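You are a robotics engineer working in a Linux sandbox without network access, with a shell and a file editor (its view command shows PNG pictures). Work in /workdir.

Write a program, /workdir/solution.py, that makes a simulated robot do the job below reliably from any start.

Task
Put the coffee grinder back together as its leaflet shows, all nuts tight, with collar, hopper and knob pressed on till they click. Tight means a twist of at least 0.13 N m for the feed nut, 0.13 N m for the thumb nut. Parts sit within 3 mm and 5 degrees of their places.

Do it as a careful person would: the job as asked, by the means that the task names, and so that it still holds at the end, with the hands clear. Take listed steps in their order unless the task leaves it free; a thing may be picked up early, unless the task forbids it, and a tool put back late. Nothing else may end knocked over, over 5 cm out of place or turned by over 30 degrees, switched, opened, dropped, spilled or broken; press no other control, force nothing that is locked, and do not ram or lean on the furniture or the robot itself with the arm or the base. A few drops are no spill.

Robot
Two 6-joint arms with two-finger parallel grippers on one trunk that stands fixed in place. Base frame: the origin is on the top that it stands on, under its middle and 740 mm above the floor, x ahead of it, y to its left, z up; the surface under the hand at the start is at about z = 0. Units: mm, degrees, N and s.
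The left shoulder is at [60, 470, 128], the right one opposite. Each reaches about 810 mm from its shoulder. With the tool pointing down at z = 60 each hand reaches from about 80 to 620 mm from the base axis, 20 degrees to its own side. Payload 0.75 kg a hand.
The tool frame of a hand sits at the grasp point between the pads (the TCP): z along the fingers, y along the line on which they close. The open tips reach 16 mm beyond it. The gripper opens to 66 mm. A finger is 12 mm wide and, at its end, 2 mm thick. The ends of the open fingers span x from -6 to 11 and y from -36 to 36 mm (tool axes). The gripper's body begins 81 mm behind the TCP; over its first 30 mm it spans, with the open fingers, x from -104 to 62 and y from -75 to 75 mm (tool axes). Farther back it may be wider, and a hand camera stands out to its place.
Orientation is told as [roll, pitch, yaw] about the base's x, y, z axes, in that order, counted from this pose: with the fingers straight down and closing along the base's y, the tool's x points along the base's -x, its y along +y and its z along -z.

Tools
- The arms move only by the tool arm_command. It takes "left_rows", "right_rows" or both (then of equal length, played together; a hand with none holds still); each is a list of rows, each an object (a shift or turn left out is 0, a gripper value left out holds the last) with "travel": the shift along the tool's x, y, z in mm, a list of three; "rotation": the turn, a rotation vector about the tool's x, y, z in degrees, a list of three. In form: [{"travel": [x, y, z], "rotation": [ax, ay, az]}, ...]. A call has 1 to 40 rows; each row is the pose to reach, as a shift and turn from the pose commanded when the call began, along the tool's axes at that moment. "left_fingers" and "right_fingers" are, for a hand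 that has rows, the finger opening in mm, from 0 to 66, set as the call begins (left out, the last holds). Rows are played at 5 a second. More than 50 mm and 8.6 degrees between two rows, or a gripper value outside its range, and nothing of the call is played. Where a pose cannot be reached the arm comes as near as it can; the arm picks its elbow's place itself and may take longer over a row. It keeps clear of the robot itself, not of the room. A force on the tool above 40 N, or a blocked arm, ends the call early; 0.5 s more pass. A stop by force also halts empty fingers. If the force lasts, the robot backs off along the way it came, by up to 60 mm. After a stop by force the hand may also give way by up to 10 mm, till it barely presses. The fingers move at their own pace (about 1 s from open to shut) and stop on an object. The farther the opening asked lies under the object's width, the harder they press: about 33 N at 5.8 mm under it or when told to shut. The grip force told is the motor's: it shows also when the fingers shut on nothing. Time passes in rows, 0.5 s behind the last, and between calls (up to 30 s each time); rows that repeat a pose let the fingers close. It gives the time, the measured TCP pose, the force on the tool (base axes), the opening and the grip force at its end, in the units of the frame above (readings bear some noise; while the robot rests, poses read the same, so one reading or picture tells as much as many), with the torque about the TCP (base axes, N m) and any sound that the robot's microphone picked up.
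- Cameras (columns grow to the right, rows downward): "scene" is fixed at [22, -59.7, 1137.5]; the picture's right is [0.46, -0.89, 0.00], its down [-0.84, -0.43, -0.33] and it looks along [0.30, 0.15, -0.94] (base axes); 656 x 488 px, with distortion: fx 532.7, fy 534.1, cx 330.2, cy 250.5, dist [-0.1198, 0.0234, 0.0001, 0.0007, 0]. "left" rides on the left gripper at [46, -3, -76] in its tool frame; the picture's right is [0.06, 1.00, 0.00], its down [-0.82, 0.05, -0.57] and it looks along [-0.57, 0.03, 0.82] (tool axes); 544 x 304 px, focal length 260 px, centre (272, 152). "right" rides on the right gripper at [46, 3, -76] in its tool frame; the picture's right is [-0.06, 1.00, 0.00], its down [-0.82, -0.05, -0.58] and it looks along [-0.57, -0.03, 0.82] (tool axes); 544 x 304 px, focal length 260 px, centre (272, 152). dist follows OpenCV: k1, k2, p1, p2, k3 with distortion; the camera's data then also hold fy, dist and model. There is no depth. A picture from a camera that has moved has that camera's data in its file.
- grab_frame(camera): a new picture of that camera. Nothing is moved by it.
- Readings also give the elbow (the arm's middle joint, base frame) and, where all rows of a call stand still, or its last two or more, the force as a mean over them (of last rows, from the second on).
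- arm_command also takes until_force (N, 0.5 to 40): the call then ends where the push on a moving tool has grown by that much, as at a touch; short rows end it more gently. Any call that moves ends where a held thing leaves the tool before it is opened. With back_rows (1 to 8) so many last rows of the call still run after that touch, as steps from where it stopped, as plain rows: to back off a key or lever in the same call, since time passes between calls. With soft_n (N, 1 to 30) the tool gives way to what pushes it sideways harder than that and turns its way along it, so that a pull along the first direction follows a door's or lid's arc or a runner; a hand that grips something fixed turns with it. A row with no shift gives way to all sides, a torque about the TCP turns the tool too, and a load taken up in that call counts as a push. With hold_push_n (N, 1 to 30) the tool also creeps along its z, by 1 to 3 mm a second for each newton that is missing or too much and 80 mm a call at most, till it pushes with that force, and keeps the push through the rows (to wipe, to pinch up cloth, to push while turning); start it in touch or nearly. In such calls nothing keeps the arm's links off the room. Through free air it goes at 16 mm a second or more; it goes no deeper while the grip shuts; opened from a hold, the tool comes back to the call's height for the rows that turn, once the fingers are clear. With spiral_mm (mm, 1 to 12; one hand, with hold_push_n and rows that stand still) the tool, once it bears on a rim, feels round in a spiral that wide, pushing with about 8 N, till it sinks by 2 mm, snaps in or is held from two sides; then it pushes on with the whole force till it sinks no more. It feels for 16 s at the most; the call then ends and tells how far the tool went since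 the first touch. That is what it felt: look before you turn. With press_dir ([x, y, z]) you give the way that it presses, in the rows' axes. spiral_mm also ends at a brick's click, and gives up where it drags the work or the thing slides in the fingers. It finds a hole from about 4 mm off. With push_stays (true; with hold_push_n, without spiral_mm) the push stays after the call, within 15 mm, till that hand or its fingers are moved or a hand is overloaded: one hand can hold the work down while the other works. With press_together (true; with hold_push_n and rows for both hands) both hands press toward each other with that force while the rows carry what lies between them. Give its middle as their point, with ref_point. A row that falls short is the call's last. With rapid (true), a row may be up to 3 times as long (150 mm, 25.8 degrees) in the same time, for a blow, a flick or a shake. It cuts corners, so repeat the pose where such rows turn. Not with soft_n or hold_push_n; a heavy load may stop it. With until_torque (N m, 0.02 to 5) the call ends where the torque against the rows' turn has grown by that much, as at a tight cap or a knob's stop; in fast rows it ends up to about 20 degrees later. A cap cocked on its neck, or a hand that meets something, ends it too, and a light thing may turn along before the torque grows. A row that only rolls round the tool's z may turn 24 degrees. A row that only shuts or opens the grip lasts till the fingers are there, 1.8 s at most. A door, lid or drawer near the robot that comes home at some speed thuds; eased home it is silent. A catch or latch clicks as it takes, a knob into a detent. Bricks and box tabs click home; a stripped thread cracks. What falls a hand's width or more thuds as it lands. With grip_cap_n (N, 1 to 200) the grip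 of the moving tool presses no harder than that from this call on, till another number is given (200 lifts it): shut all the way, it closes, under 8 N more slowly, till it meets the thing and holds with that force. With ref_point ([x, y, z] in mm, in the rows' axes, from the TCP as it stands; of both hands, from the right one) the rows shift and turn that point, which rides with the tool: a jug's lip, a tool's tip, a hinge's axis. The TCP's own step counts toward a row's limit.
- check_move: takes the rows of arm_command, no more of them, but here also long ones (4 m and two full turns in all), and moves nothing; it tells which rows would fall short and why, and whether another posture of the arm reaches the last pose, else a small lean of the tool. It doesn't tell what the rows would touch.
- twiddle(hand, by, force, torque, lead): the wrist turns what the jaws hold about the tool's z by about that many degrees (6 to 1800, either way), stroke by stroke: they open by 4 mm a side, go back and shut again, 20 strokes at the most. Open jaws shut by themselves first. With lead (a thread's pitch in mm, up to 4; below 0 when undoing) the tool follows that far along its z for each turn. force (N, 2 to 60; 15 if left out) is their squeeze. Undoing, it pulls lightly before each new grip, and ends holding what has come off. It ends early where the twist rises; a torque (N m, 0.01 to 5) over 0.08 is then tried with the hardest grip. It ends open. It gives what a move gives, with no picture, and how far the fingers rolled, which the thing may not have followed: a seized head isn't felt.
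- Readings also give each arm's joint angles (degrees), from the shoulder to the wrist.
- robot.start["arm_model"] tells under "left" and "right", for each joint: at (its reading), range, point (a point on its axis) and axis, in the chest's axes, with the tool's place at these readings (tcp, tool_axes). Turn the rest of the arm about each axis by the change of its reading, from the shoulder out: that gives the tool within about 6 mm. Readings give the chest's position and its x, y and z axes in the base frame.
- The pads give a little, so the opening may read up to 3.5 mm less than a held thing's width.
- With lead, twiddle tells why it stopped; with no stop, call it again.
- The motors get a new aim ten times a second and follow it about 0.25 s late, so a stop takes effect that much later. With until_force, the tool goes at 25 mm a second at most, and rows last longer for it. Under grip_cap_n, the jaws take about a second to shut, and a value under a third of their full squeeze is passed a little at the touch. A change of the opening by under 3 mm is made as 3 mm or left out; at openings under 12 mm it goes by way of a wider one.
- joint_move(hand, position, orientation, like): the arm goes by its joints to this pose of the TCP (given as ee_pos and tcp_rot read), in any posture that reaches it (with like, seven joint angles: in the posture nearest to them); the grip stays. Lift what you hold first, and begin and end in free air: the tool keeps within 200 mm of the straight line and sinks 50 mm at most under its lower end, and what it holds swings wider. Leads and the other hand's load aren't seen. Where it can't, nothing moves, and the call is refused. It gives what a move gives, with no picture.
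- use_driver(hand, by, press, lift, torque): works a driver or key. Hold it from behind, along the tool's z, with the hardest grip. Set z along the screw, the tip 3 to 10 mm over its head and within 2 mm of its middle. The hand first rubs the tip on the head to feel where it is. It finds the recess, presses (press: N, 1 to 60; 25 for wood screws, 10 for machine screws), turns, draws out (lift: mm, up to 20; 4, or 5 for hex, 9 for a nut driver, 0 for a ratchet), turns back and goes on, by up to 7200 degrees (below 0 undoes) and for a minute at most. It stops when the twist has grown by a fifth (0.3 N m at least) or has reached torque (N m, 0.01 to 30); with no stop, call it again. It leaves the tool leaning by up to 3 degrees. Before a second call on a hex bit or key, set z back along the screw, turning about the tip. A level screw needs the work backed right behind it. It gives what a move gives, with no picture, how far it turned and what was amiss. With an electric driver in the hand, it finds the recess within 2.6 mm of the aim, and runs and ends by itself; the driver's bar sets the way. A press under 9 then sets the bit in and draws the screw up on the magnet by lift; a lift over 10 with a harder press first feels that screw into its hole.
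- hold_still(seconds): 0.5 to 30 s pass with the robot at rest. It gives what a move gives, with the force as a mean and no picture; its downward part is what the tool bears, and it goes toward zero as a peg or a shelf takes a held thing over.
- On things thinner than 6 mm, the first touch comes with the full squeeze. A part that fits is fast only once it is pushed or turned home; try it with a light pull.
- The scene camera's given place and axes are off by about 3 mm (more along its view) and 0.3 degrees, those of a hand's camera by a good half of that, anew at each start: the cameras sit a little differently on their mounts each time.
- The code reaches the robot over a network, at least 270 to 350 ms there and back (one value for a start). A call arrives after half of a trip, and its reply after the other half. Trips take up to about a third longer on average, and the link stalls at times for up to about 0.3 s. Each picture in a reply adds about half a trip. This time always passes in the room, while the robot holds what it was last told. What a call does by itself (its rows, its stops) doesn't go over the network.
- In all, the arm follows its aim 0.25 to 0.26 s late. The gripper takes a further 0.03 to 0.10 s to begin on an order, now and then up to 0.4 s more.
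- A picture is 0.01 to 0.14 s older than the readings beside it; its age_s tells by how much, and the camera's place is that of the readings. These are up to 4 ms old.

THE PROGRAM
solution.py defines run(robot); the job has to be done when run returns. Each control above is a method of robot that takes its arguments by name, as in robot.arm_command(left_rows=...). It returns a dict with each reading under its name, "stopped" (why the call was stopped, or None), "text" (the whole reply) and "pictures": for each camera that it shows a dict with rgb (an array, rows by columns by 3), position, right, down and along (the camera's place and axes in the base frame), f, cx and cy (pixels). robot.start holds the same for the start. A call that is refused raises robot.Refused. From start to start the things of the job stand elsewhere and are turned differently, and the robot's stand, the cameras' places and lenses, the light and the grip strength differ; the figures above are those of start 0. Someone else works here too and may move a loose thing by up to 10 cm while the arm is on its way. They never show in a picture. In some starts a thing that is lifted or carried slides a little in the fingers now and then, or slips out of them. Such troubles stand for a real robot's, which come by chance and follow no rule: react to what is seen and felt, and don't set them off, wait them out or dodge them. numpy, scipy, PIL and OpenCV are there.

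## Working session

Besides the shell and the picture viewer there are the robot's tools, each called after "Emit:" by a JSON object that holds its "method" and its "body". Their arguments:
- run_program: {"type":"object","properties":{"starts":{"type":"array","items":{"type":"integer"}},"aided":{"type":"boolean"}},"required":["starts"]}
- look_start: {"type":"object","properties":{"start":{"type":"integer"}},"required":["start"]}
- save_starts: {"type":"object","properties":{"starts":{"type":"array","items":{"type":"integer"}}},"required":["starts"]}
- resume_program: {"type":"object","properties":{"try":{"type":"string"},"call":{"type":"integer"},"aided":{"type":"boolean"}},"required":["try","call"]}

Start 0 reads:
t: 0.0
left_ee_pos: [326.2, 139.2, 265.4]
left_tcp_rot: [0.5, 0.3, 0.0]
left_wrist_force: [0.5, 0.1, 0.0]
left_torque: [-0.03, 0.0, 0.01]
left_gripper_width: 66.0
left_gripper_force: 0.1
left_joint angles: [51.2, 14.5, 0.0, 63.6, 0.0, 102.5, 51.1]
left_elbow: [142.9, 366.0, 403.1]
right_ee_pos: [338.0, -106.4, 265.1]
right_tcp_rot: [-0.5, 0.4, 0.0]
right_wrist_force: [-0.5, 0.2, 0.9]
right_torque: [-0.02, -0.03, 0.0]
right_gripper_width: 66.0
right_gripper_force: 0.0
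right_joint angles: [52.6, 23.0, 0.0, 50.8, 0.0, 106.9, 52.5]
right_elbow: [164.0, -333.1, 381.2]
chest position: [0.1, -0.0, 128.0]
chest axes: [[1.0, 0.0, 0.0], [0.0, 1.0, 0.0], [0.0, 0.0, 1.0]]
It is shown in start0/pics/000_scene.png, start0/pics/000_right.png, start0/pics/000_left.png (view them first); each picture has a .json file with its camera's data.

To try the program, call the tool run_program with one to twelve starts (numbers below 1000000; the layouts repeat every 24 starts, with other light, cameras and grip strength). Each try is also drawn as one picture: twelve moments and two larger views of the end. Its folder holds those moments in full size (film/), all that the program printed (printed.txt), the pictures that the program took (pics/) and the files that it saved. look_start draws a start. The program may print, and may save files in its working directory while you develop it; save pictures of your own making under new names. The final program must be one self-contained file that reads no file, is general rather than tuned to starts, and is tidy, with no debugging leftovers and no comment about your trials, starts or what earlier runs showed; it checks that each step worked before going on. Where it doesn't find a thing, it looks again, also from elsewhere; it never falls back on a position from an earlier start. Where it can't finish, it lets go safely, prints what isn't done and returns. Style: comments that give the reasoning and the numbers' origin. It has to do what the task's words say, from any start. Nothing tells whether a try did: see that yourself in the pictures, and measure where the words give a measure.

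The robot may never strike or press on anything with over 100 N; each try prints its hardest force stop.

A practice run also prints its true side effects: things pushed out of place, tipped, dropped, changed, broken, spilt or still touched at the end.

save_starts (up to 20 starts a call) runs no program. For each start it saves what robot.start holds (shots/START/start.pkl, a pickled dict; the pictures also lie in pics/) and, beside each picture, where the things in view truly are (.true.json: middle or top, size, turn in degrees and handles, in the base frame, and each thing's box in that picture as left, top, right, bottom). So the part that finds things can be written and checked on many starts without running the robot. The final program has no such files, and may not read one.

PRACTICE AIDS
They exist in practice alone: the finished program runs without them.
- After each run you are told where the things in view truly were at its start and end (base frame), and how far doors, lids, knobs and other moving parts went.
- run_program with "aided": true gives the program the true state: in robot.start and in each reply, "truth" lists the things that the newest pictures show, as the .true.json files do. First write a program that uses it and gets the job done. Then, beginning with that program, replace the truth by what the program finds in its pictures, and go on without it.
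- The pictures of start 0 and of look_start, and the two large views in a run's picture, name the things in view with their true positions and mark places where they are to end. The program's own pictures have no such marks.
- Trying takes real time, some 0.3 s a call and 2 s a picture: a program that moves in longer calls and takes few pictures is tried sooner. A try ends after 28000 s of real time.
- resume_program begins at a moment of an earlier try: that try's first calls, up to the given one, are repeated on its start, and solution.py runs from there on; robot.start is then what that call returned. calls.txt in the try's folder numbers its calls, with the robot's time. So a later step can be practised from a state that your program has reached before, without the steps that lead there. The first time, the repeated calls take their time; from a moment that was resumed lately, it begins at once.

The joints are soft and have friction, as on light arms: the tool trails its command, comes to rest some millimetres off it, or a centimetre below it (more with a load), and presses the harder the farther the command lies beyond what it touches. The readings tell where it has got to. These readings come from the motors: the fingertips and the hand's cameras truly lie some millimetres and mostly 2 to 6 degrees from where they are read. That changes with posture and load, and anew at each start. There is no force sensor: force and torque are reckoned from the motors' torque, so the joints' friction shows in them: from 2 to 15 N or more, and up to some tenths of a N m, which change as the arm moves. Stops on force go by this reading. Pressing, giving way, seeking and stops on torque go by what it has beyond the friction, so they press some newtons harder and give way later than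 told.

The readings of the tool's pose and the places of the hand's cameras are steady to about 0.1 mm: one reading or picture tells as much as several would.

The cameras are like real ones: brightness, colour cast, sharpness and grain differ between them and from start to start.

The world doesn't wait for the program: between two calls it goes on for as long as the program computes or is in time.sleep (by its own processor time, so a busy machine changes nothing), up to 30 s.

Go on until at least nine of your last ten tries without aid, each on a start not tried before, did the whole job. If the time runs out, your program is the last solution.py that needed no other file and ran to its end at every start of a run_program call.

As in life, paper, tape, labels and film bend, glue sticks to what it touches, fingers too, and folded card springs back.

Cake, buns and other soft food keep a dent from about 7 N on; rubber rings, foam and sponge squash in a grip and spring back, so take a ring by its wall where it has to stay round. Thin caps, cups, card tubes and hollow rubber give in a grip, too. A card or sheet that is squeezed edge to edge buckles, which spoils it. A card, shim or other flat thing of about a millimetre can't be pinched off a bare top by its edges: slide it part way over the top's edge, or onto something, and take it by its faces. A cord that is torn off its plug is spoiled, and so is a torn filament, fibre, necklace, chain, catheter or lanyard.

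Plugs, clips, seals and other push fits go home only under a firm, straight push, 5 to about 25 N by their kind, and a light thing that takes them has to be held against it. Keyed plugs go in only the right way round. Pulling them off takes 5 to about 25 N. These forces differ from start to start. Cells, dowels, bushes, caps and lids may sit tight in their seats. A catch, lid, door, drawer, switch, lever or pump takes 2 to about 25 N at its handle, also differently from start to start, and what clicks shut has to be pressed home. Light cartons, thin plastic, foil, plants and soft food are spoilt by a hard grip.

```bash
cd /workdir; ls -laR . | head -50; cat start0/pics/*.json; nproc; free -g; python3 -c "import cv2, scipy, numpy; print(cv2.__version__, scipy.__version__, numpy.__version__)"; pip list 2>/dev/null
```

```text
.:
total 16
drwxr-xr-x  4 agent agent 4096 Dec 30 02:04 .
drwxr-xr-x 22 root  root  4096 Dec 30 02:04 ..
drwxr-xr-x  2 agent agent 4096 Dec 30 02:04 pics
drwxr-xr-x  3 agent agent 4096 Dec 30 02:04 start0

./pics:
total 8
drwxr-xr-x 2 agent agent 4096 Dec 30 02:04 .
drwxr-xr-x 4 agent agent 4096 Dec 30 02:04 ..

./start0:
total 12
drwxr-xr-x 3 agent agent 4096 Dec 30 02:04 .
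drwxr-xr-x 4 agent agent 4096 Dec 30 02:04 ..
drwxr-xr-x 2 agent agent 4096 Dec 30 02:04 pics

./start0/pics:
total 876
drwxr-xr-x 2 agent agent   4096 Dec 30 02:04 .
drwxr-xr-x 3 agent agent   4096 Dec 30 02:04 ..
-rw-r--r-- 1 agent agent    195 Jan  1  1970 000_left.json
-rw-r--r-- 1 agent agent 234824 Jan  1  1970 000_left.png
-rw-r--r-- 1 agent agent    196 Jan  1  1970 000_right.json
-rw-r--r-- 1 agent agent 223926 Jan  1  1970 000_right.png
-rw-r--r-- 1 agent agent    273 Jan  1  1970 000_scene.json
-rw-r--r-- 1 agent agent 410946 Jan  1  1970 000_scene.png
{"position": [280.9, 136.3, 341.6], "right": [-0.0604, 0.9981, 0.0093], "down": [0.8203, 0.0443, 0.5702], "along": [0.5687, 0.0421, -0.8214], "f": 260.2, "cx": 272.0, "cy": 152.0, "age_s": 0.032}{"position": [291.9, -102.9, 340.7], "right": [0.0589, 0.9983, -0.0098], "down": [0.8209, -0.0429, 0.5694], "along": [0.568, -0.0415, -0.822], "f": 260.2, "cx": 272.0, "cy": 152.0, "age_s": 0.039}{"position": [22.0, -59.7, 1137.5], "right": [0.4571, -0.8894, 0.0], "down": [-0.8385, -0.4309, -0.3335], "along": [0.2966, 0.1524, -0.9428], "f": 532.7, "cx": 330.2, "cy": 250.5, "fy": 534.1, "dist": [-0.1198, 0.0234, 0.0001, 0.0007, 0], "model": "radial", "age_s": 0.032}2
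               total        used        free      shared  buff/cache   available
Mem:               3           0           3           0           0           3
Swap:              0           0           0
4.12.0 1.16.1 2.3.5
```

View /workdir/start0/pics/000_scene.png

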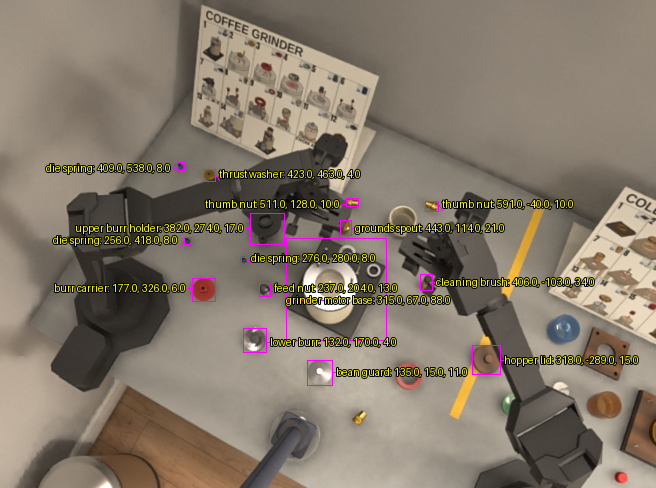

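View /workdir/start0/pics/000_right.png

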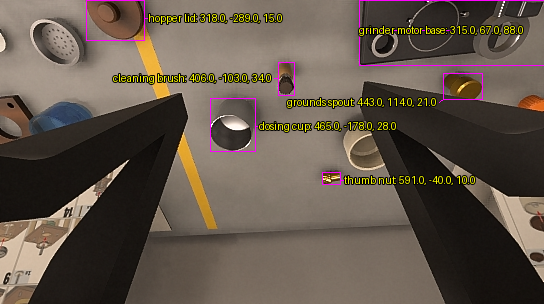

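View /workdir/start0/pics/000_left.png

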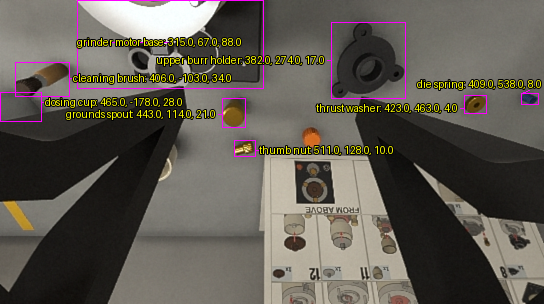

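Emit:
{"method": "save_starts", "body": {"starts": [0,1,2,3,4,5,6,7,8,9,10,11,12,13,14,15,16,17,18,19]}}

```text
shots/0: start.pkl, pics/000_scene.true.json, pics/000_right.true.json, pics/000_left.true.json
shots/1: start.pkl, pics/000_scene.true.json, pics/000_right.true.json, pics/000_left.true.json
shots/2: start.pkl, pics/000_scene.true.json, pics/000_right.true.json, pics/000_left.true.json
shots/3: start.pkl, pics/000_scene.true.json, pics/000_right.true.json, pics/000_left.true.json
shots/4: start.pkl, pics/000_scene.true.json, pics/000_right.true.json, pics/000_left.true.json
shots/5: start.pkl, pics/000_scene.true.json, pics/000_right.true.json, pics/000_left.true.json
shots/6: start.pkl, pics/000_scene.true.json, pics/000_right.true.json, pics/000_left.true.json
shots/7: start.pkl, pics/000_scene.true.json, pics/000_right.true.json, pics/000_left.true.json
shots/8: start.pkl, pics/000_scene.true.json, pics/000_right.true.json, pics/000_left.true.json
shots/9: start.pkl, pics/000_scene.true.json, pics/000_right.true.json, pics/000_left.true.json
shots/10: start.pkl, pics/000_scene.true.json, pics/000_right.true.json, pics/000_left.true.json
shots/11: start.pkl, pics/000_scene.true.json, pics/000_right.true.json, pics/000_left.true.json
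shots/12: start.pkl, pics/000_scene.true.json, pics/000_right.true.json, pics/000_left.true.json
shots/13: start.pkl, pics/000_scene.true.json, pics/000_right.true.json, pics/000_left.true.json
shots/14: start.pkl, pics/000_scene.true.json, pics/000_right.true.json, pics/000_left.true.json
shots/15: start.pkl, pics/000_scene.true.json, pics/000_right.true.json, pics/000_left.true.json
shots/16: start.pkl, pics/000_scene.true.json, pics/000_right.true.json, pics/000_left.true.json
shots/17: start.pkl, pics/000_scene.true.json, pics/000_right.true.json, pics/000_left.true.json
shots/18: start.pkl, pics/000_scene.true.json, pics/000_right.true.json, pics/000_left.true.json
shots/19: start.pkl, pics/000_scene.true.json, pics/000_right.true.json, pics/000_left.true.json
```

Emit:
{"method": "look_start", "body": {"start": 1}}

```text
t: 0.0
left_ee_pos: [295.2, 196.2, 295.6]
left_tcp_rot: [0.4, 0.4, 0.0]
left_wrist_force: [1.1, -0.7, 0.2]
left_torque: [0.02, -0.03, 0.0]
left_gripper_width: 66.1
left_gripper_force: 0.1
left_joint angles: [49.3, 2.2, 0.0, 74.3, 0.1, 104.0, 49.3]
left_elbow: [106.1, 415.9, 424.9]
right_ee_pos: [332.3, -122.5, 263.9]
right_tcp_rot: [-0.6, 0.4, 0.1]
right_wrist_force: [-0.4, -0.4, 0.0]
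right_torque: [0.03, 0.02, -0.01]
right_gripper_width: 66.1
right_gripper_force: 0.0
right_joint angles: [51.9, 18.6, 0.0, 57.8, 0.0, 104.3, 51.8]
right_elbow: [154.1, -350.0, 393.0]
chest position: [-0.1, -0.2, 128.0]
chest axes: [[1.0, 0.0004, 0.0], [-0.0004, 1.0, 0.0], [0.0, 0.0, 1.0]]
pictures: runs/002_start1/pics/000_scene.png, runs/002_start1/pics/000_right.png, runs/002_start1/pics/000_left.png
```

```bash
cd /workdir; ls -R shots/0 runs; cat shots/0/pics/000_scene.true.json; echo; python3 -c "
import pickle
d=pickle.load(open('shots/0/start.pkl','rb'))
for k,v in d.items():
    if k=='pictures':
        for c,p in v.items(): print(c,{a:(b if a!='rgb' else b.shape) for a,b in p.items()})
    else: print(k,v)
"
```

```text
runs:
002_start1

runs/002_start1:
pics

runs/002_start1/pics:
000_left.json
000_left.png
000_right.json
000_right.png
000_scene.json
000_scene.png

shots/0:
pics
start.pkl

shots/0/pics:
000_left.json
000_left.png
000_left.true.json
000_right.json
000_right.png
000_right.true.json
000_scene.json
000_scene.png
000_scene.true.json
{"time_s": 0.0, "things": [{"name": "grinder motor base", "centre": [315.0, 67.0, 88.0], "size": [156.0, 184.0, 175.0], "yaw": 91.0, "tilt": 0, "foot_top_z": [0.0, 175.0], "box": [286, 238, 386, 340]}, {"name": "thrust washer", "centre": [423.0, 463.0, 4.0], "size": [26.0, 25.0, 8.0], "yaw": 69.0, "tilt": 0, "foot_top_z": [0.0, 8.0], "box": [203, 169, 215, 181]}, {"name": "burr carrier", "centre": [177.0, 326.0, 6.0], "size": [52.0, 52.0, 12.0], "yaw": 45.0, "tilt": 0, "foot_top_z": [0.0, 13.0], "box": [192, 278, 215, 301]}, {"name": "lower burr", "centre": [132.0, 170.0, 4.0], "size": [48.0, 48.0, 8.0], "yaw": 175.0, "tilt": 0, "foot_top_z": [0.0, 8.0], "box": [243, 328, 266, 352]}, {"name": "die spring", "centre": [276.0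, 280.0, 8.0], "size": [12.0, 12.0, 15.0], "yaw": 89.0, "tilt": 0, "foot_top_z": [0.0, 15.0], "box": [241, 257, 247, 263]}, {"name": "die spring", "centre": [409.0, 538.0, 8.0], "size": [12.0, 12.0, 15.0], "yaw": -146.0, "tilt": 0, "foot_top_z": [0.0, 15.0], "box": [177, 162, 184, 170]}, {"name": "die spring", "centre": [256.0, 418.0, 8.0], "size": [12.0, 12.0, 15.0], "yaw": -59.0, "tilt": 0, "foot_top_z": [0.0, 15.0], "box": [184, 237, 191, 244]}, {"name": "upper burr holder", "centre": [382.0, 274.0, 17.0], "size": [94.0, 88.0, 34.0], "yaw": -129.0, "tilt": 0, "foot_top_z": [0.0, 35.0], "box": [250, 213, 284, 244]}, {"name": "bean guard", "centre": [135.0, 15.0, 11.0], "size": [51.0, 51.0, 22.0], "yaw": 105.0, "tilt": 0, "foot_top_z": [0.0, 22.0], "box": [307, 360, 332, 385]}, {"name": "hopper lid", "centre": [318.0, -289.0, 15.0], "size": [61.0, 61.0, 29.0], "yaw": -136.0, "tilt": 0, "foot_top_z": [0.0, 29.0], "box": [472, 345, 500, 374]}, {"name": "grounds spout", "centre": [443.0, 114.0, 21.0], "size": [28.0, 28.0, 42.0], "yaw": -70.0, "tilt": 0, "foot_top_z": [0.0, 42.0], "box": [340, 220, 351, 235]}, {"name": "cleaning brush", "centre": [406.0, -103.0, 34.0], "size": [18.0, 18.0, 67.0], "yaw": -165.0, "tilt": 0, "foot_top_z": [0.0, 67.0], "box": [420, 274, 432, 290]}, {"name": "dosing cup", "centre": [465.0, -178.0, 28.0], "size": [54.0, 54.0, 55.0], "yaw": 102.0, "tilt": 0, "foot_top_z": [0.0, 55.0]}, {"name": "feed nut", "centre": [237.0, 204.0, 13.0], "size": [22.0, 22.0, 25.0], "yaw": -142.0, "tilt": 0, "foot_top_z": [0.0, 25.0], "box": [259, 283, 270, 296]}, {"name": "thumb nut", "centre": [591.0, -40.0, 10.0], "size": [20.0, 20.0, 27.0], "yaw": 97.0, "tilt": 90, "foot_top_z": [0.0, 20.0], "box": [425, 201, 438, 211]}, {"name": "thumb nut", "centre": [511.0,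 128.0, 10.0], "size": [20.0, 20.0, 27.0], "yaw": -69.0, "tilt": 90, "foot_top_z": [0.0, 20.0], "box": [346, 198, 358, 206]}]}
stopped None
text t: 0.0
left_ee_pos: [326.2, 139.2, 265.4]
left_tcp_rot: [0.5, 0.3, 0.0]
left_wrist_force: [0.5, 0.1, 0.0]
left_torque: [-0.03, 0.0, 0.01]
left_gripper_width: 66.0
left_gripper_force: 0.1
left_joint angles: [51.2, 14.5, 0.0, 63.6, 0.0, 102.5, 51.1]
left_elbow: [142.9, 366.0, 403.1]
right_ee_pos: [338.0, -106.4, 265.1]
right_tcp_rot: [-0.5, 0.4, 0.0]
right_wrist_force: [-0.5, 0.2, 0.9]
right_torque: [-0.02, -0.03, 0.0]
right_gripper_width: 66.0
right_gripper_force: 0.0
right_joint angles: [52.6, 23.0, 0.0, 50.8, 0.0, 106.9, 52.5]
right_elbow: [164.0, -333.1, 381.2]
chest position: [0.1, -0.0, 128.0]
chest axes: [[1.0, 0.0, 0.0], [0.0, 1.0, 0.0], [0.0, 0.0, 1.0]]
t 0.0
left_ee_pos [326.2, 139.2, 265.4]
left_tcp_rot [0.5, 0.3, 0.0]
left_wrist_force [0.5, 0.1, 0.0]
left_torque [-0.03, 0.0, 0.01]
left_gripper_width 66.0
left_gripper_force 0.1
left_joint angles [51.2, 14.5, 0.0, 63.6, 0.0, 102.5, 51.1]
left_elbow [142.9, 366.0, 403.1]
right_ee_pos [338.0, -106.4, 265.1]
right_tcp_rot [-0.5, 0.4, 0.0]
right_wrist_force [-0.5, 0.2, 0.9]
right_torque [-0.02, -0.03, 0.0]
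right_gripper_width 66.0
right_gripper_force 0.0
right_joint angles [52.6, 23.0, 0.0, 50.8, 0.0, 106.9, 52.5]
right_elbow [164.0, -333.1, 381.2]
chest position [0.1, -0.0, 128.0]
chest axes [[1.0, 0.0, 0.0], [0.0, 1.0, 0.0], [0.0, 0.0, 1.0]]
scene {'position': array([  22. ,  -59.7, 1137.5]), 'right': array([ 0.4571, -0.8894,  0.    ]), 'down': array([-0.8385, -0.4309, -0.3335]), 'along': array([ 0.2966,  0.1524, -0.9428]), 'f': 532.7, 'cx': 330.2, 'cy': 250.5, 'fy': 534.1, 'dist': array([-1.198e-01,  2.340e-02,  1.000e-04,  7.000e-04,  0.000e+00]), 'model': 'radial', 'age_s': 0.032, 'rgb': (488, 656, 3)}
right {'position': array([ 291.9, -102.9,  340.7]), 'right': array([ 0.0589,  0.9983, -0.0098]), 'down': array([ 0.8209, -0.0429,  0.5694]), 'along': array([ 0.568 , -0.0415, -0.822 ]), 'f': 260.2, 'cx': 272.0, 'cy': 152.0, 'age_s': 0.039, 'rgb': (304, 544, 3)}
left {'position': array([280.9, 136.3, 341.6]), 'right': array([-0.0604,  0.9981,  0.0093]), 'down': array([0.8203, 0.0443, 0.5702]), 'along': array([ 0.5687,  0.0421, -0.8214]), 'f': 260.2, 'cx': 272.0, 'cy': 152.0, 'age_s': 0.032, 'rgb': (304, 544, 3)}
arm_model {'left': {'at': [51.19, 14.55, 0.0, 63.59, -0.04, 102.5, 51.1], 'range': [[-175.0, 175.0], [-104.0, 70.0], [0.0, 0.0], [2.0, 178.0], [-175.0, 175.0], [-105.0, 126.0], [-175.0, 175.0]], 'point': [[60.0, 470.0, -48.0], [60.0, 470.0, 0.0], [60.0, 470.0, 0.0], [143.4, 366.4, 275.5], [266.0, 213.8, 316.6], [327.4, 137.6, 337.1], [326.7, 138.5, 232.4]], 'axis': [[0.0, 0.0, -1.0], [0.7792, 0.6267, 0.0], [0.0, 0.0, 0.0], [0.7792, 0.6267, 0.0], [-0.6133, 0.7626, -0.2056], [0.7791, 0.6269, 0.0008], [0.0064, -0.0092, 0.9999]], 'slides': [False, False, False, False, False, False, False], 'tcp': [326.2, 139.4, 137.4], 'tool_axes': [[-1.0, 0.0005, 0.0056], [0.0006, 1.0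, 0.0091], [-0.0056, 0.0092, -0.9999]]}, 'right': {'at': [52.58, 22.99, 0.0, 50.75, 0.03, 106.93, 52.55], 'range': [[-175.0, 175.0], [-104.0, 70.0], [0.0, 0.0], [2.0, 178.0], [-175.0, 175.0], [-105.0, 126.0], [-175.0, 175.0]], 'point': [[60.0, -470.0, -48.0], [60.0, -470.0, 0.0], [60.0, -470.0, 0.0], [164.5, -333.4, 253.0], [281.2, -180.9, 309.0], [339.5, -104.7, 337.0], [338.7, -105.6, 232.2]], 'axis': [[0.0, 0.0, 1.0], [-0.7942, 0.6076, 0.0], [0.0, 0.0, 0.0], [-0.7942, 0.6076, 0.0], [0.5833, 0.7624, 0.2801], [-0.7943, 0.6075, 0.0004], [-0.0073, -0.0089, -0.9999]], 'slides': [False, False, False, False, False, False, False], 'tcp': [338.1, -106.5, 137.3], 'tool_axes': [[-1.0, 0.0001, 0.0065], [0.0001, 1.0, -0.0089], [-0.0065, -0.0089, -0.9999]]}}
```

View /workdir/runs/002_start1/pics/000_scene.png

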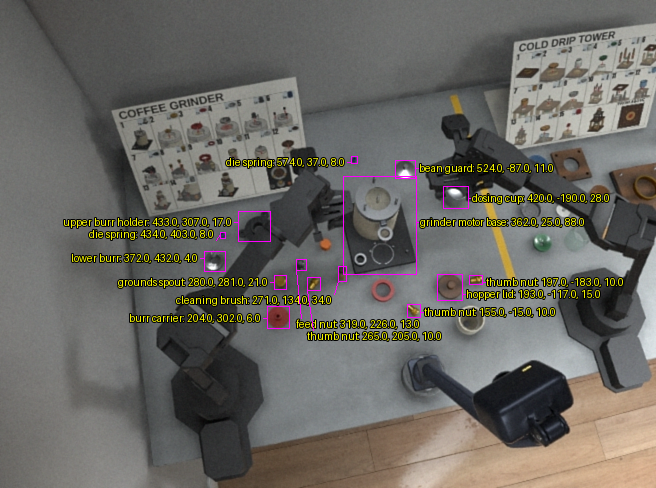

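```bash
cd /workdir; cat > lst.py <<'E'
import json,sys,glob
for s in range(20):
    T={}
    for c in ['scene','left','right']:
        for t in json.load(open(f'shots/{s}/pics/000_{c}.true.json'))['things']:
            T[(t['name'],tuple(t['centre']))]=t
    if s<6:
        print('---',s)
        for k,t in sorted(T.items()): print('  ',t['name'],t['centre'],t['size'],t['yaw'],t['tilt'],{a:b for a,b in t.items() if a not in('name','centre','size','yaw','tilt','box','foot_top_z')})
    else:
        print(s,[(t['name'],t['centre'],t['yaw']) for t in T.values() if 'base' in t['name']], [(t['name'],t['tilt']) for t in T.values() if t['tilt']>0])
    print(json.load(open(f'shots/{s}/pics/000_scene.json')))
E
python3 lst.py
python3 -c "
from PIL import Image
im=Image.open('shots/0/pics/000_scene.png'); im.resize((1640,1220),Image.BICUBIC).save('/tmp/a.png')"
```

```text
--- 0
   bean guard [135.0, 15.0, 11.0] [51.0, 51.0, 22.0] 105.0 0 {}
   burr carrier [177.0, 326.0, 6.0] [52.0, 52.0, 12.0] 45.0 0 {}
   cleaning brush [406.0, -103.0, 34.0] [18.0, 18.0, 67.0] -165.0 0 {}
   die spring [256.0, 418.0, 8.0] [12.0, 12.0, 15.0] -59.0 0 {}
   die spring [276.0, 280.0, 8.0] [12.0, 12.0, 15.0] 89.0 0 {}
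   die spring [409.0, 538.0, 8.0] [12.0, 12.0, 15.0] -146.0 0 {}
   dosing cup [465.0, -178.0, 28.0] [54.0, 54.0, 55.0] 102.0 0 {}
   feed nut [237.0, 204.0, 13.0] [22.0, 22.0, 25.0] -142.0 0 {}
   grinder motor base [315.0, 67.0, 88.0] [156.0, 184.0, 175.0] 91.0 0 {}
   grounds spout [443.0, 114.0, 21.0] [28.0, 28.0, 42.0] -70.0 0 {}
   hopper lid [318.0, -289.0, 15.0] [61.0, 61.0, 29.0] -136.0 0 {}
   lower burr [132.0, 170.0, 4.0] [48.0, 48.0, 8.0] 175.0 0 {}
   thrust washer [423.0, 463.0, 4.0] [26.0, 25.0, 8.0] 69.0 0 {}
   thumb nut [511.0, 128.0, 10.0] [20.0, 20.0, 27.0] -69.0 90 {}
   thumb nut [591.0, -40.0, 10.0] [20.0, 20.0, 27.0] 97.0 90 {}
   upper burr holder [382.0, 274.0, 17.0] [94.0, 88.0, 34.0] -129.0 0 {}
{'position': [22.0, -59.7, 1137.5], 'right': [0.4571, -0.8894, 0.0], 'down': [-0.8385, -0.4309, -0.3335], 'along': [0.2966, 0.1524, -0.9428], 'f': 532.7, 'cx': 330.2, 'cy': 250.5, 'fy': 534.1, 'dist': [-0.1198, 0.0234, 0.0001, 0.0007, 0], 'model': 'radial', 'age_s': 0.032}
--- 1
   bean guard [524.0, -87.0, 11.0] [51.0, 51.0, 22.0] -50.0 0 {}
   burr carrier [204.0, 302.0, 6.0] [52.0, 52.0, 12.0] 45.0 0 {}
   cleaning brush [271.0, 134.0, 34.0] [18.0, 18.0, 67.0] 80.0 0 {}
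   die spring [434.0, 403.0, 8.0] [12.0, 12.0, 15.0] 42.0 0 {}
   die spring [574.0, 37.0, 8.0] [12.0, 12.0, 15.0] -72.0 0 {}
   dosing cup [420.0, -190.0, 28.0] [54.0, 54.0, 55.0] -76.0 0 {}
   feed nut [319.0, 226.0, 13.0] [22.0, 22.0, 25.0] 53.0 0 {}
   grinder motor base [362.0, 25.0, 88.0] [156.0, 184.0, 175.0] -90.0 0 {}
   grounds spout [280.0, 281.0, 21.0] [28.0, 28.0, 42.0] 46.0 0 {}
   hopper lid [193.0, -117.0, 15.0] [61.0, 61.0, 29.0] 89.0 0 {}
   lower burr [372.0, 432.0, 4.0] [48.0, 48.0, 8.0] -110.0 0 {}
   thrust washer [438.0, 159.0, 4.0] [26.0, 25.0, 8.0] -94.0 0 {}
   thumb nut [155.0, -15.0, 10.0] [20.0, 20.0, 27.0] 35.0 90 {}
   thumb nut [197.0, -183.0, 10.0] [20.0, 20.0, 27.0] 92.0 90 {}
   thumb nut [265.0, 205.0, 10.0] [20.0, 20.0, 27.0] 137.0 90 {}
   upper burr holder [433.0, 307.0, 17.0] [94.0, 88.0, 34.0] -119.0 0 {}
{'position': [-136.9, 245.5, 1390.2], 'right': [-0.1961, -0.9806, 0.0], 'down': [-0.9244, 0.1848, -0.3337], 'along': [0.3272, -0.0654, -0.9427], 'f': 598.0, 'cx': 330.2, 'cy': 250.5, 'fy': 599.6, 'dist': [-0.1198, 0.0234, 0.0001, 0.0007, 0], 'model': 'radial', 'age_s': 0.096}
--- 2
   bean guard [100.0, -27.0, 11.0] [51.0, 51.0, 22.0] 110.0 0 {}
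   burr carrier [188.0, 269.0, 6.0] [52.0, 52.0, 12.0] -1.0 0 {}
   cleaning brush [545.0, -67.0, 34.0] [18.0, 18.0, 67.0] -94.0 0 {}
   die spring [446.0, 234.0, 8.0] [12.0, 12.0, 15.0] 122.0 0 {}
   dosing cup [593.0, 79.0, 28.0] [54.0, 54.0, 55.0] -114.0 0 {}
   feed nut [272.0, 47.0, 13.0] [22.0, 22.0, 25.0] -90.0 0 {}
   grind collar [206.0, -3.0, 7.0] [54.0, 54.0, 13.0] -46.0 0 {}
   grinder motor base [398.0, 106.0, 88.0] [156.0, 184.0, 175.0] -93.0 0 {}
   grounds spout [383.0, -38.0, 21.0] [28.0, 28.0, 42.0] -168.0 0 {}
   hopper lid [475.0, -80.0, 15.0] [61.0, 61.0, 29.0] -172.0 0 {}
   lower burr [271.0, 375.0, 4.0] [48.0, 48.0, 8.0] 85.0 0 {}
   thrust washer [403.0, 243.0, 4.0] [26.0, 25.0, 8.0] -124.0 0 {}
   thumb nut [96.0, -209.0, 10.0] [20.0, 20.0, 27.0] -61.0 90 {}
   thumb nut [235.0, -76.0, 10.0] [20.0, 20.0, 27.0] -127.0 90 {}
   thumb nut [247.0, 182.0, 10.0] [20.0, 20.0, 27.0] 21.0 90 {}
   upper burr holder [391.0, 409.0, 17.0] [94.0, 88.0, 34.0] 146.0 0 {}
{'position': [73.1, 390.3, 1096.7], 'right': [-0.8209, -0.5711, 0.0], 'down': [-0.5377, 0.7728, -0.3371], 'along': [0.1925, -0.2767, -0.9415], 'f': 487.1, 'cx': 330.2, 'cy': 250.5, 'fy': 488.4, 'dist': [-0.1198, 0.0234, 0.0001, 0.0007, 0], 'model': 'radial', 'age_s': 0.034}
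--- 3
   bean guard [487.0, -226.0, 11.0] [51.0, 51.0, 22.0] -27.0 0 {}
   burr carrier [468.0, 386.0, 6.0] [52.0, 52.0, 12.0] 32.0 0 {}
   cleaning brush [365.0, -131.0, 34.0] [18.0, 18.0, 67.0] 125.0 0 {}
   die spring [284.0, 206.0, 8.0] [12.0, 12.0, 15.0] 81.0 0 {}
   die spring [483.0, 36.0, 8.0] [12.0, 12.0, 15.0] 67.0 0 {}
   dosing cup [149.0, -36.0, 28.0] [54.0, 54.0, 55.0] 163.0 0 {}
   feed nut [320.0, 264.0, 13.0] [22.0, 22.0, 25.0] -125.0 0 {}
   grinder motor base [337.0, 5.0, 88.0] [156.0, 184.0, 175.0] -95.0 0 {}
   grounds spout [305.0, 316.0, 21.0] [28.0, 28.0, 42.0] 94.0 0 {}
   hopper lid [336.0, -203.0, 15.0] [61.0, 61.0, 29.0] -149.0 0 {}
   lower burr [416.0, 281.0, 4.0] [48.0, 48.0, 8.0] 66.0 0 {}
   thrust washer [530.0, -42.0, 4.0] [26.0, 25.0, 8.0] -157.0 0 {}
   thumb nut [57.0, -139.0, 10.0] [20.0, 20.0, 27.0] -113.0 90 {}
   thumb nut [145.0, -275.0, 10.0] [20.0, 20.0, 27.0] 22.0 90 {}
   thumb nut [477.0, -82.0, 10.0] [20.0, 20.0, 27.0] -87.0 90 {}
   upper burr holder [364.0, 177.0, 17.0] [94.0, 88.0, 34.0] 89.0 0 {}
{'position': [-166.1, 70.5, 1455.1], 'right': [0.0548, -0.9985, 0.0], 'down': [-0.9458, -0.0519, -0.3206], 'along': [0.3201, 0.0176, -0.9472], 'f': 598.0, 'cx': 330.2, 'cy': 250.5, 'fy': 599.6, 'dist': [-0.1198, 0.0234, 0.0001, 0.0007, 0], 'model': 'radial', 'age_s': 0.101}
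--- 4
   bean guard [473.0, -145.0, 11.0] [51.0, 51.0, 22.0] 87.0 0 {}
   burr carrier [307.0, 342.0, 6.0] [52.0, 52.0, 12.0] 132.0 0 {}
   cleaning brush [435.0, -346.0, 34.0] [18.0, 18.0, 67.0] 50.0 0 {}
   die spring [140.0, 15.0, 8.0] [12.0, 12.0, 15.0] 60.0 0 {}
   die spring [365.0, 131.0, 8.0] [12.0, 12.0, 15.0] 110.0 0 {}
   die spring [519.0, 23.0, 8.0] [12.0, 12.0, 15.0] -137.0 0 {}
   dosing cup [573.0, -51.0, 28.0] [54.0, 54.0, 55.0] 44.0 0 {}
   feed nut [197.0, 249.0, 13.0] [22.0, 22.0, 25.0] 9.0 0 {}
   grinder motor base [355.0, 13.0, 88.0] [156.0, 184.0, 175.0] -82.0 0 {}
   grounds spout [215.0, 375.0, 21.0] [28.0, 28.0, 42.0] -11.0 0 {}
   hopper lid [311.0, -297.0, 15.0] [61.0, 61.0, 29.0] 97.0 0 {}
   lower burr [115.0, 310.0, 4.0] [48.0, 48.0, 8.0] -71.0 0 {}
   thrust washer [277.0, 461.0, 4.0] [26.0, 25.0, 8.0] 78.0 0 {}
   thumb nut [124.0, -199.0, 10.0] [20.0, 20.0, 27.0] -126.0 90 {}
   thumb nut [257.0, -187.0, 10.0] [20.0, 20.0, 27.0] 149.0 90 {}
   upper burr holder [314.0, 224.0, 17.0] [94.0, 88.0, 34.0] 137.0 0 {}
{'position': [-86.8, 7.8, 659.5], 'right': [0.1069, -0.9943, 0.0], 'down': [-0.7988, -0.0859, -0.5954], 'along': [0.592, 0.0636, -0.8034], 'f': 370.3, 'cx': 330.2, 'cy': 250.5, 'fy': 371.3, 'dist': [-0.1198, 0.0234, 0.0001, 0.0007, 0], 'model': 'radial', 'age_s': 0.041}
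--- 5
   bean guard [582.0, -66.0, 11.0] [51.0, 51.0, 22.0] -122.0 0 {}
   burr carrier [395.0, 370.0, 6.0] [52.0, 52.0, 12.0] 51.0 0 {}
   cleaning brush [472.0, 348.0, 34.0] [18.0, 18.0, 67.0] 39.0 0 {}
   die spring [463.0, 476.0, 8.0] [12.0, 12.0, 15.0] 57.0 0 {}
   dosing cup [381.0, -291.0, 28.0] [54.0, 54.0, 55.0] 94.0 0 {}
   feed nut [111.0, 232.0, 13.0] [22.0, 22.0, 25.0] -128.0 0 {}
   grind collar [160.0, 91.0, 7.0] [54.0, 54.0, 13.0] -150.0 0 {}
   grinder motor base [340.0, 116.0, 88.0] [156.0, 184.0, 175.0] 18.0 0 {}
   grounds spout [211.0, -29.0, 21.0] [28.0, 28.0, 42.0] 160.0 0 {}
   hopper lid [502.0, -264.0, 15.0] [61.0, 61.0, 29.0] -121.0 0 {}
   lower burr [89.0, 171.0, 4.0] [48.0, 48.0, 8.0] 99.0 0 {}
   thrust washer [314.0, 375.0, 4.0] [26.0, 25.0, 8.0] -159.0 0 {}
   thumb nut [127.0, -79.0, 10.0] [20.0, 20.0, 27.0] -65.0 90 {}
   thumb nut [208.0, -92.0, 10.0] [20.0, 20.0, 27.0] 130.0 90 {}
   thumb nut [451.0, -47.0, 10.0] [20.0, 20.0, 27.0] -39.0 90 {}
   upper burr holder [543.0, 83.0, 17.0] [94.0, 88.0, 34.0] -51.0 0 {}
{'position': [-109.0, 287.4, 1466.8], 'right': [-0.3853, -0.9228, 0.0], 'down': [-0.8771, 0.3662, -0.3108], 'along': [0.2868, -0.1197, -0.9505], 'f': 598.0, 'cx': 330.2, 'cy': 250.5, 'fy': 599.6, 'dist': [-0.1198, 0.0234, 0.0001, 0.0007, 0], 'model': 'radial', 'age_s': 0.053}
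6 [('grinder motor base', [381.0, 24.0, 88.0], -94.0)] [('thumb nut', 90), ('thumb nut', 90)]
{'position': [-66.5, 479.8, 924.6], 'right': [-0.7932, -0.609, 0.0], 'down': [-0.5036, 0.656, -0.5622], 'along': [0.3424, -0.446, -0.827], 'f': 494.9, 'cx': 330.2, 'cy': 250.5, 'fy': 496.2, 'dist': [-0.1198, 0.0234, 0.0001, 0.0007, 0], 'model': 'radial', 'age_s': 0.089}
7 [('grinder motor base', [361.0, 97.0, 88.0], 85.0)] [('thumb nut', 90), ('thumb nut', 90)]
{'position': [-70.6, 391.1, 1145.8], 'right': [-0.5751, -0.8181, 0.0], 'down': [-0.7425, 0.5219, -0.4199], 'along': [0.3435, -0.2415, -0.9076], 'f': 537.5, 'cx': 330.2, 'cy': 250.5, 'fy': 538.9, 'dist': [-0.1198, 0.0234, 0.0001, 0.0007, 0], 'model': 'radial', 'age_s': 0.045}
8 [('grinder motor base', [350.0, 143.0, 88.0], 103.0)] [('thumb nut', 90), ('thumb nut', 90), ('thumb nut', 90)]
{'position': [35.8, 260.9, 1162.1], 'right': [0.1291, -0.9916, 0.0], 'down': [-0.9732, -0.1268, -0.1916], 'along': [0.19, 0.0247, -0.9815], 'f': 425.0, 'cx': 330.2, 'cy': 250.5, 'fy': 426.2, 'dist': [-0.1198, 0.0234, 0.0001, 0.0007, 0], 'model': 'radial', 'age_s': 0.027}
9 [('grinder motor base', [372.0, 7.0, 88.0], 97.0)] [('thumb nut', 90), ('thumb nut', 90), ('thumb nut', 90)]
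{'position': [-158.8, 97.7, 1417.1], 'right': [-0.1241, -0.9923, 0.0], 'down': [-0.941, 0.1176, -0.3174], 'along': [0.315, -0.0394, -0.9483], 'f': 598.0, 'cx': 330.2, 'cy': 250.5, 'fy': 599.6, 'dist': [-0.1198, 0.0234, 0.0001, 0.0007, 0], 'model': 'radial', 'age_s': 0.025}
10 [('grinder motor base', [370.0, 82.0, 88.0], -92.0)] [('thumb nut', 90), ('thumb nut', 90), ('thumb nut', 90)]
{'position': [-815.2, -989.7, 696.7], 'right': [0.7, -0.7141, 0.0], 'down': [-0.233, -0.2284, -0.9453], 'along': [0.675, 0.6617, -0.3263], 'f': 598.0, 'cx': 330.2, 'cy': 250.5, 'fy': 599.6, 'dist': [-0.1198, 0.0234, 0.0001, 0.0007, 0], 'model': 'radial', 'age_s': 0.054}
11 [('grinder motor base', [356.0, 30.0, 88.0], -90.0)] [('thumb nut', 90), ('thumb nut', 90)]
{'position': [-57.8, 159.2, 1140.4], 'right': [-0.1756, -0.9845, 0.0], 'down': [-0.9446, 0.1685, -0.2818], 'along': [0.2774, -0.0495, -0.9595], 'f': 558.5, 'cx': 330.2, 'cy': 250.5, 'fy': 559.9, 'dist': [-0.1198, 0.0234, 0.0001, 0.0007, 0], 'model': 'radial', 'age_s': 0.035}
12 [('grinder motor base', [372.0, 203.0, 88.0], -91.0)] [('thumb nut', 90), ('thumb nut', 90), ('thumb nut', 90)]
{'position': [-75.2, 143.5, 1225.3], 'right': [-0.1894, -0.9819, 0.0], 'down': [-0.9513, 0.1835, -0.2478], 'along': [0.2433, -0.0469, -0.9688], 'f': 453.9, 'cx': 330.2, 'cy': 250.5, 'fy': 455.1, 'dist': [-0.1198, 0.0234, 0.0001, 0.0007, 0], 'model': 'radial', 'age_s': 0.029}
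13 [('grinder motor base', [349.0, 59.0, 88.0], -96.0)] [('thumb nut', 90), ('thumb nut', 90)]
{'position': [-79.3, 69.5, 1126.4], 'right': [0.1317, -0.9913, 0.0], 'down': [-0.9344, -0.1241, -0.3339], 'along': [0.331, 0.044, -0.9426], 'f': 556.7, 'cx': 330.2, 'cy': 250.5, 'fy': 558.2, 'dist': [-0.1198, 0.0234, 0.0001, 0.0007, 0], 'model': 'radial', 'age_s': 0.107}
14 [('grinder motor base', [389.0, 84.0, 88.0], -87.0)] [('thumb nut', 90), ('thumb nut', 90), ('thumb nut', 90)]
{'position': [-518.4, -838.1, 586.6], 'right': [0.7798, -0.626, 0.0], 'down': [-0.2266, -0.2823, -0.9322], 'along': [0.5835, 0.7269, -0.362], 'f': 598.0, 'cx': 330.2, 'cy': 250.5, 'fy': 599.6, 'dist': [-0.1198, 0.0234, 0.0001, 0.0007, 0], 'model': 'radial', 'age_s': 0.033}
15 [('grinder motor base', [348.0, 74.0, 88.0], -88.0)] [('thumb nut', 90), ('thumb nut', 90), ('thumb nut', 90)]
{'position': [53.3, 315.6, 1126.2], 'right': [-0.8051, -0.5932, 0.0], 'down': [-0.5692, 0.7726, -0.2814], 'along': [0.1669, -0.2265, -0.9596], 'f': 494.7, 'cx': 330.2, 'cy': 250.5, 'fy': 496.1, 'dist': [-0.1198, 0.0234, 0.0001, 0.0007, 0], 'model': 'radial', 'age_s': 0.017}
16 [('grinder motor base', [335.0, 92.0, 88.0], -99.0)] [('thumb nut', 90), ('thumb nut', 90), ('thumb nut', 90)]
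{'position': [11.1, 199.8, 1124.8], 'right': [-0.248, -0.9688, 0.0], 'down': [-0.9452, 0.242, -0.2193], 'along': [0.2125, -0.0544, -0.9756], 'f': 493.6, 'cx': 330.2, 'cy': 250.5, 'fy': 495.0, 'dist': [-0.1198, 0.0234, 0.0001, 0.0007, 0], 'model': 'radial', 'age_s': 0.11}
17 [('grinder motor base', [359.0, 30.0, 88.0], -89.0)] [('thumb nut', 90), ('thumb nut', 90), ('thumb nut', 90)]
{'position': [71.1, 63.2, 1122.7], 'right': [-0.1116, -0.9938, 0.0], 'down': [-0.9787, 0.1099, -0.1737], 'along': [0.1726, -0.0194, -0.9848], 'f': 503.2, 'cx': 330.2, 'cy': 250.5, 'fy': 504.6, 'dist': [-0.1198, 0.0234, 0.0001, 0.0007, 0], 'model': 'radial', 'age_s': 0.038}
18 [('grinder motor base', [377.0, 127.0, 88.0], -2.0)] [('thumb nut', 90), ('thumb nut', 90), ('thumb nut', 90)]
{'position': [-207.8, 332.8, 1473.3], 'right': [-0.2935, -0.9559, 0.0], 'down': [-0.8901, 0.2733, -0.3647], 'along': [0.3486, -0.107, -0.9311], 'f': 598.0, 'cx': 330.2, 'cy': 250.5, 'fy': 599.6, 'dist': [-0.1198, 0.0234, 0.0001, 0.0007, 0], 'model': 'radial', 'age_s': 0.045}
19 [('grinder motor base', [356.0, 80.0, 88.0], -90.0)] [('thumb nut', 90), ('thumb nut', 90), ('thumb nut', 90)]
{'position': [-19.4, 103.1, 1083.2], 'right': [0.2049, -0.9788, 0.0], 'down': [-0.9421, -0.1973, -0.2713], 'along': [0.2656, 0.0556, -0.9625], 'f': 495.2, 'cx': 330.2, 'cy': 250.5, 'fy': 496.6, 'dist': [-0.1198, 0.0234, 0.0001, 0.0007, 0], 'model': 'radial', 'age_s': 0.096}
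```

View /tmp/a.png

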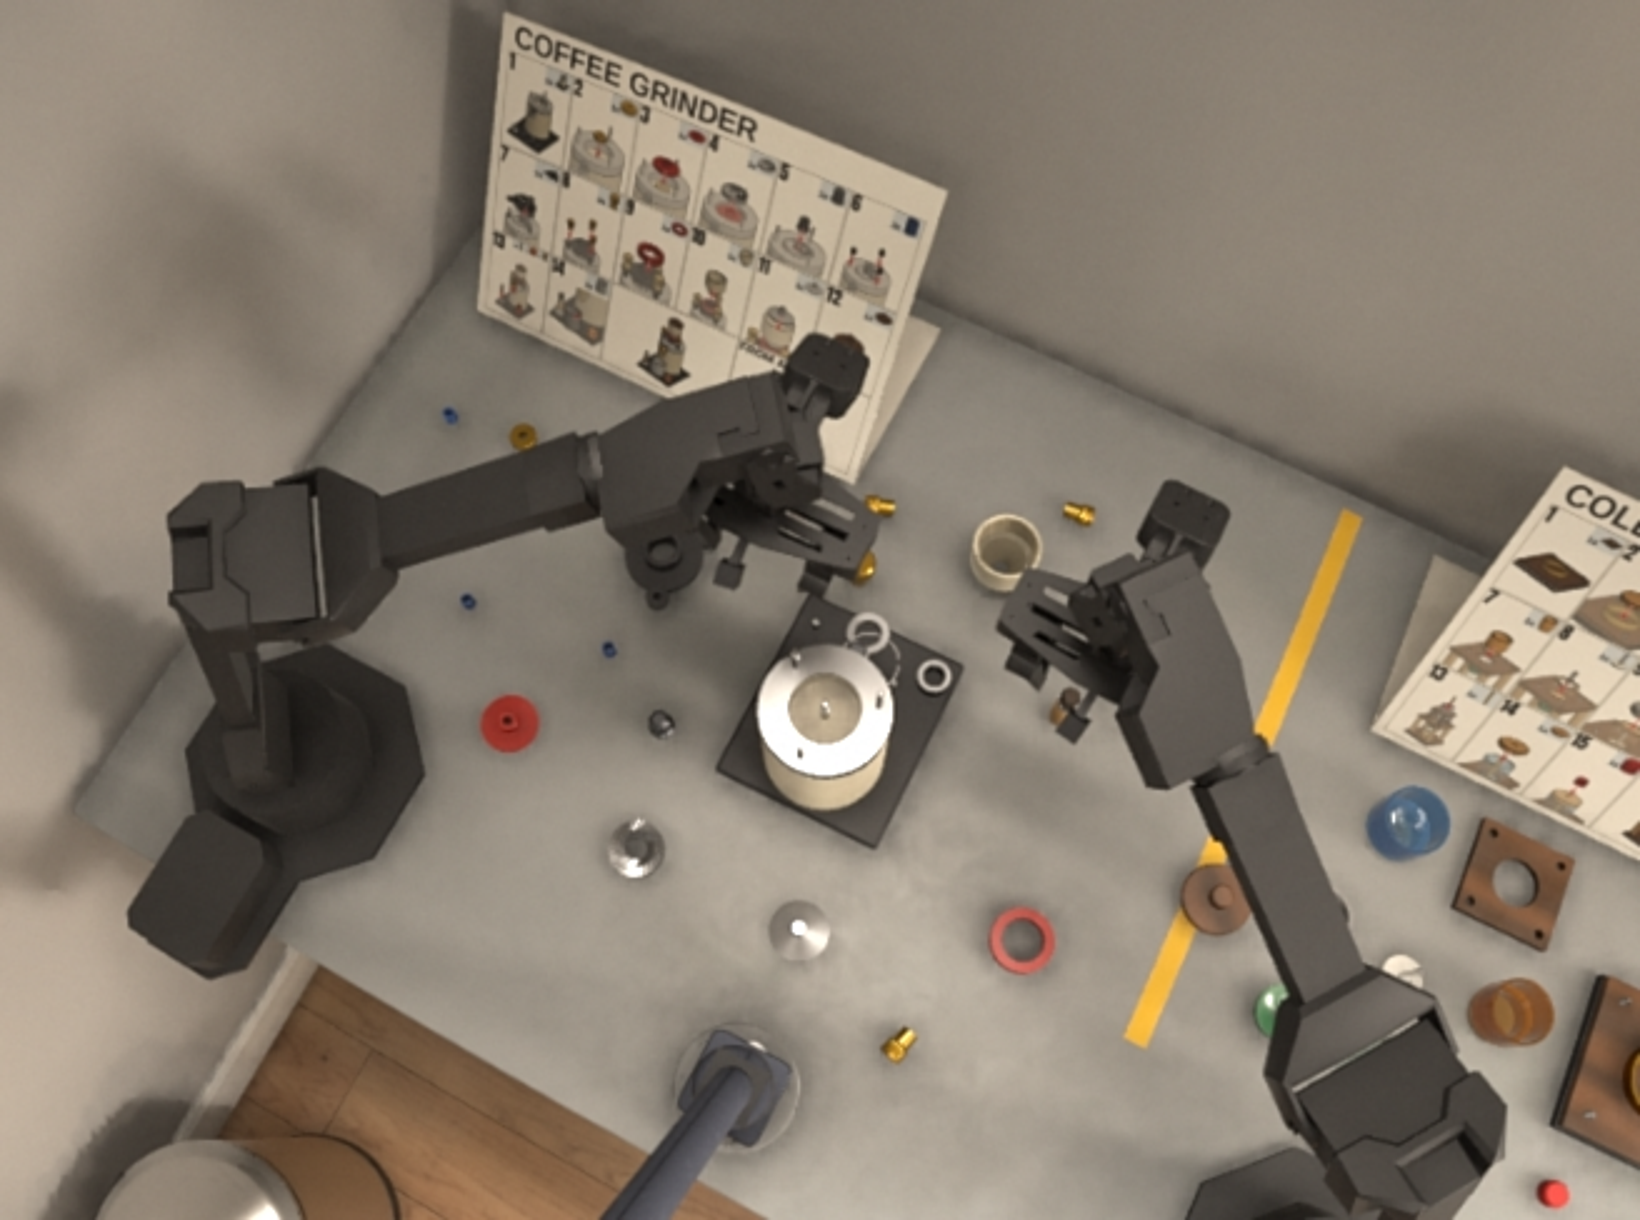

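```bash
cd /workdir; cat > mont.py <<'E'
import sys
from PIL import Image
def mont(files,out,cols=2,scale=1):
    ims=[Image.open(f).convert('RGB') for f in files]
    ims=[i.resize((int(i.width*scale),int(i.height*scale)),Image.BICUBIC) for i in ims]
    w=max(i.width for i in ims);h=max(i.height for i in ims)
    rows=(len(ims)+cols-1)//cols
    M=Image.new('RGB',(w*cols,h*rows))
    for k,i in enumerate(ims): M.paste(i,((k%cols)*w,(k//cols)*h))
    M.save(out)
if __name__=='__main__':
    mont(sys.argv[4:],sys.argv[1],int(sys.argv[2]),float(sys.argv[3]))
E
python3 mont.py /tmp/a.png 3 1 shots/{2,3,4,5,6,7,8,9,10}/pics/000_scene.png
python3 mont.py /tmp/b.png 3 1 shots/{11,12,13,14,15,16,17,18,19}/pics/000_scene.png
```

```text
(no output)
```

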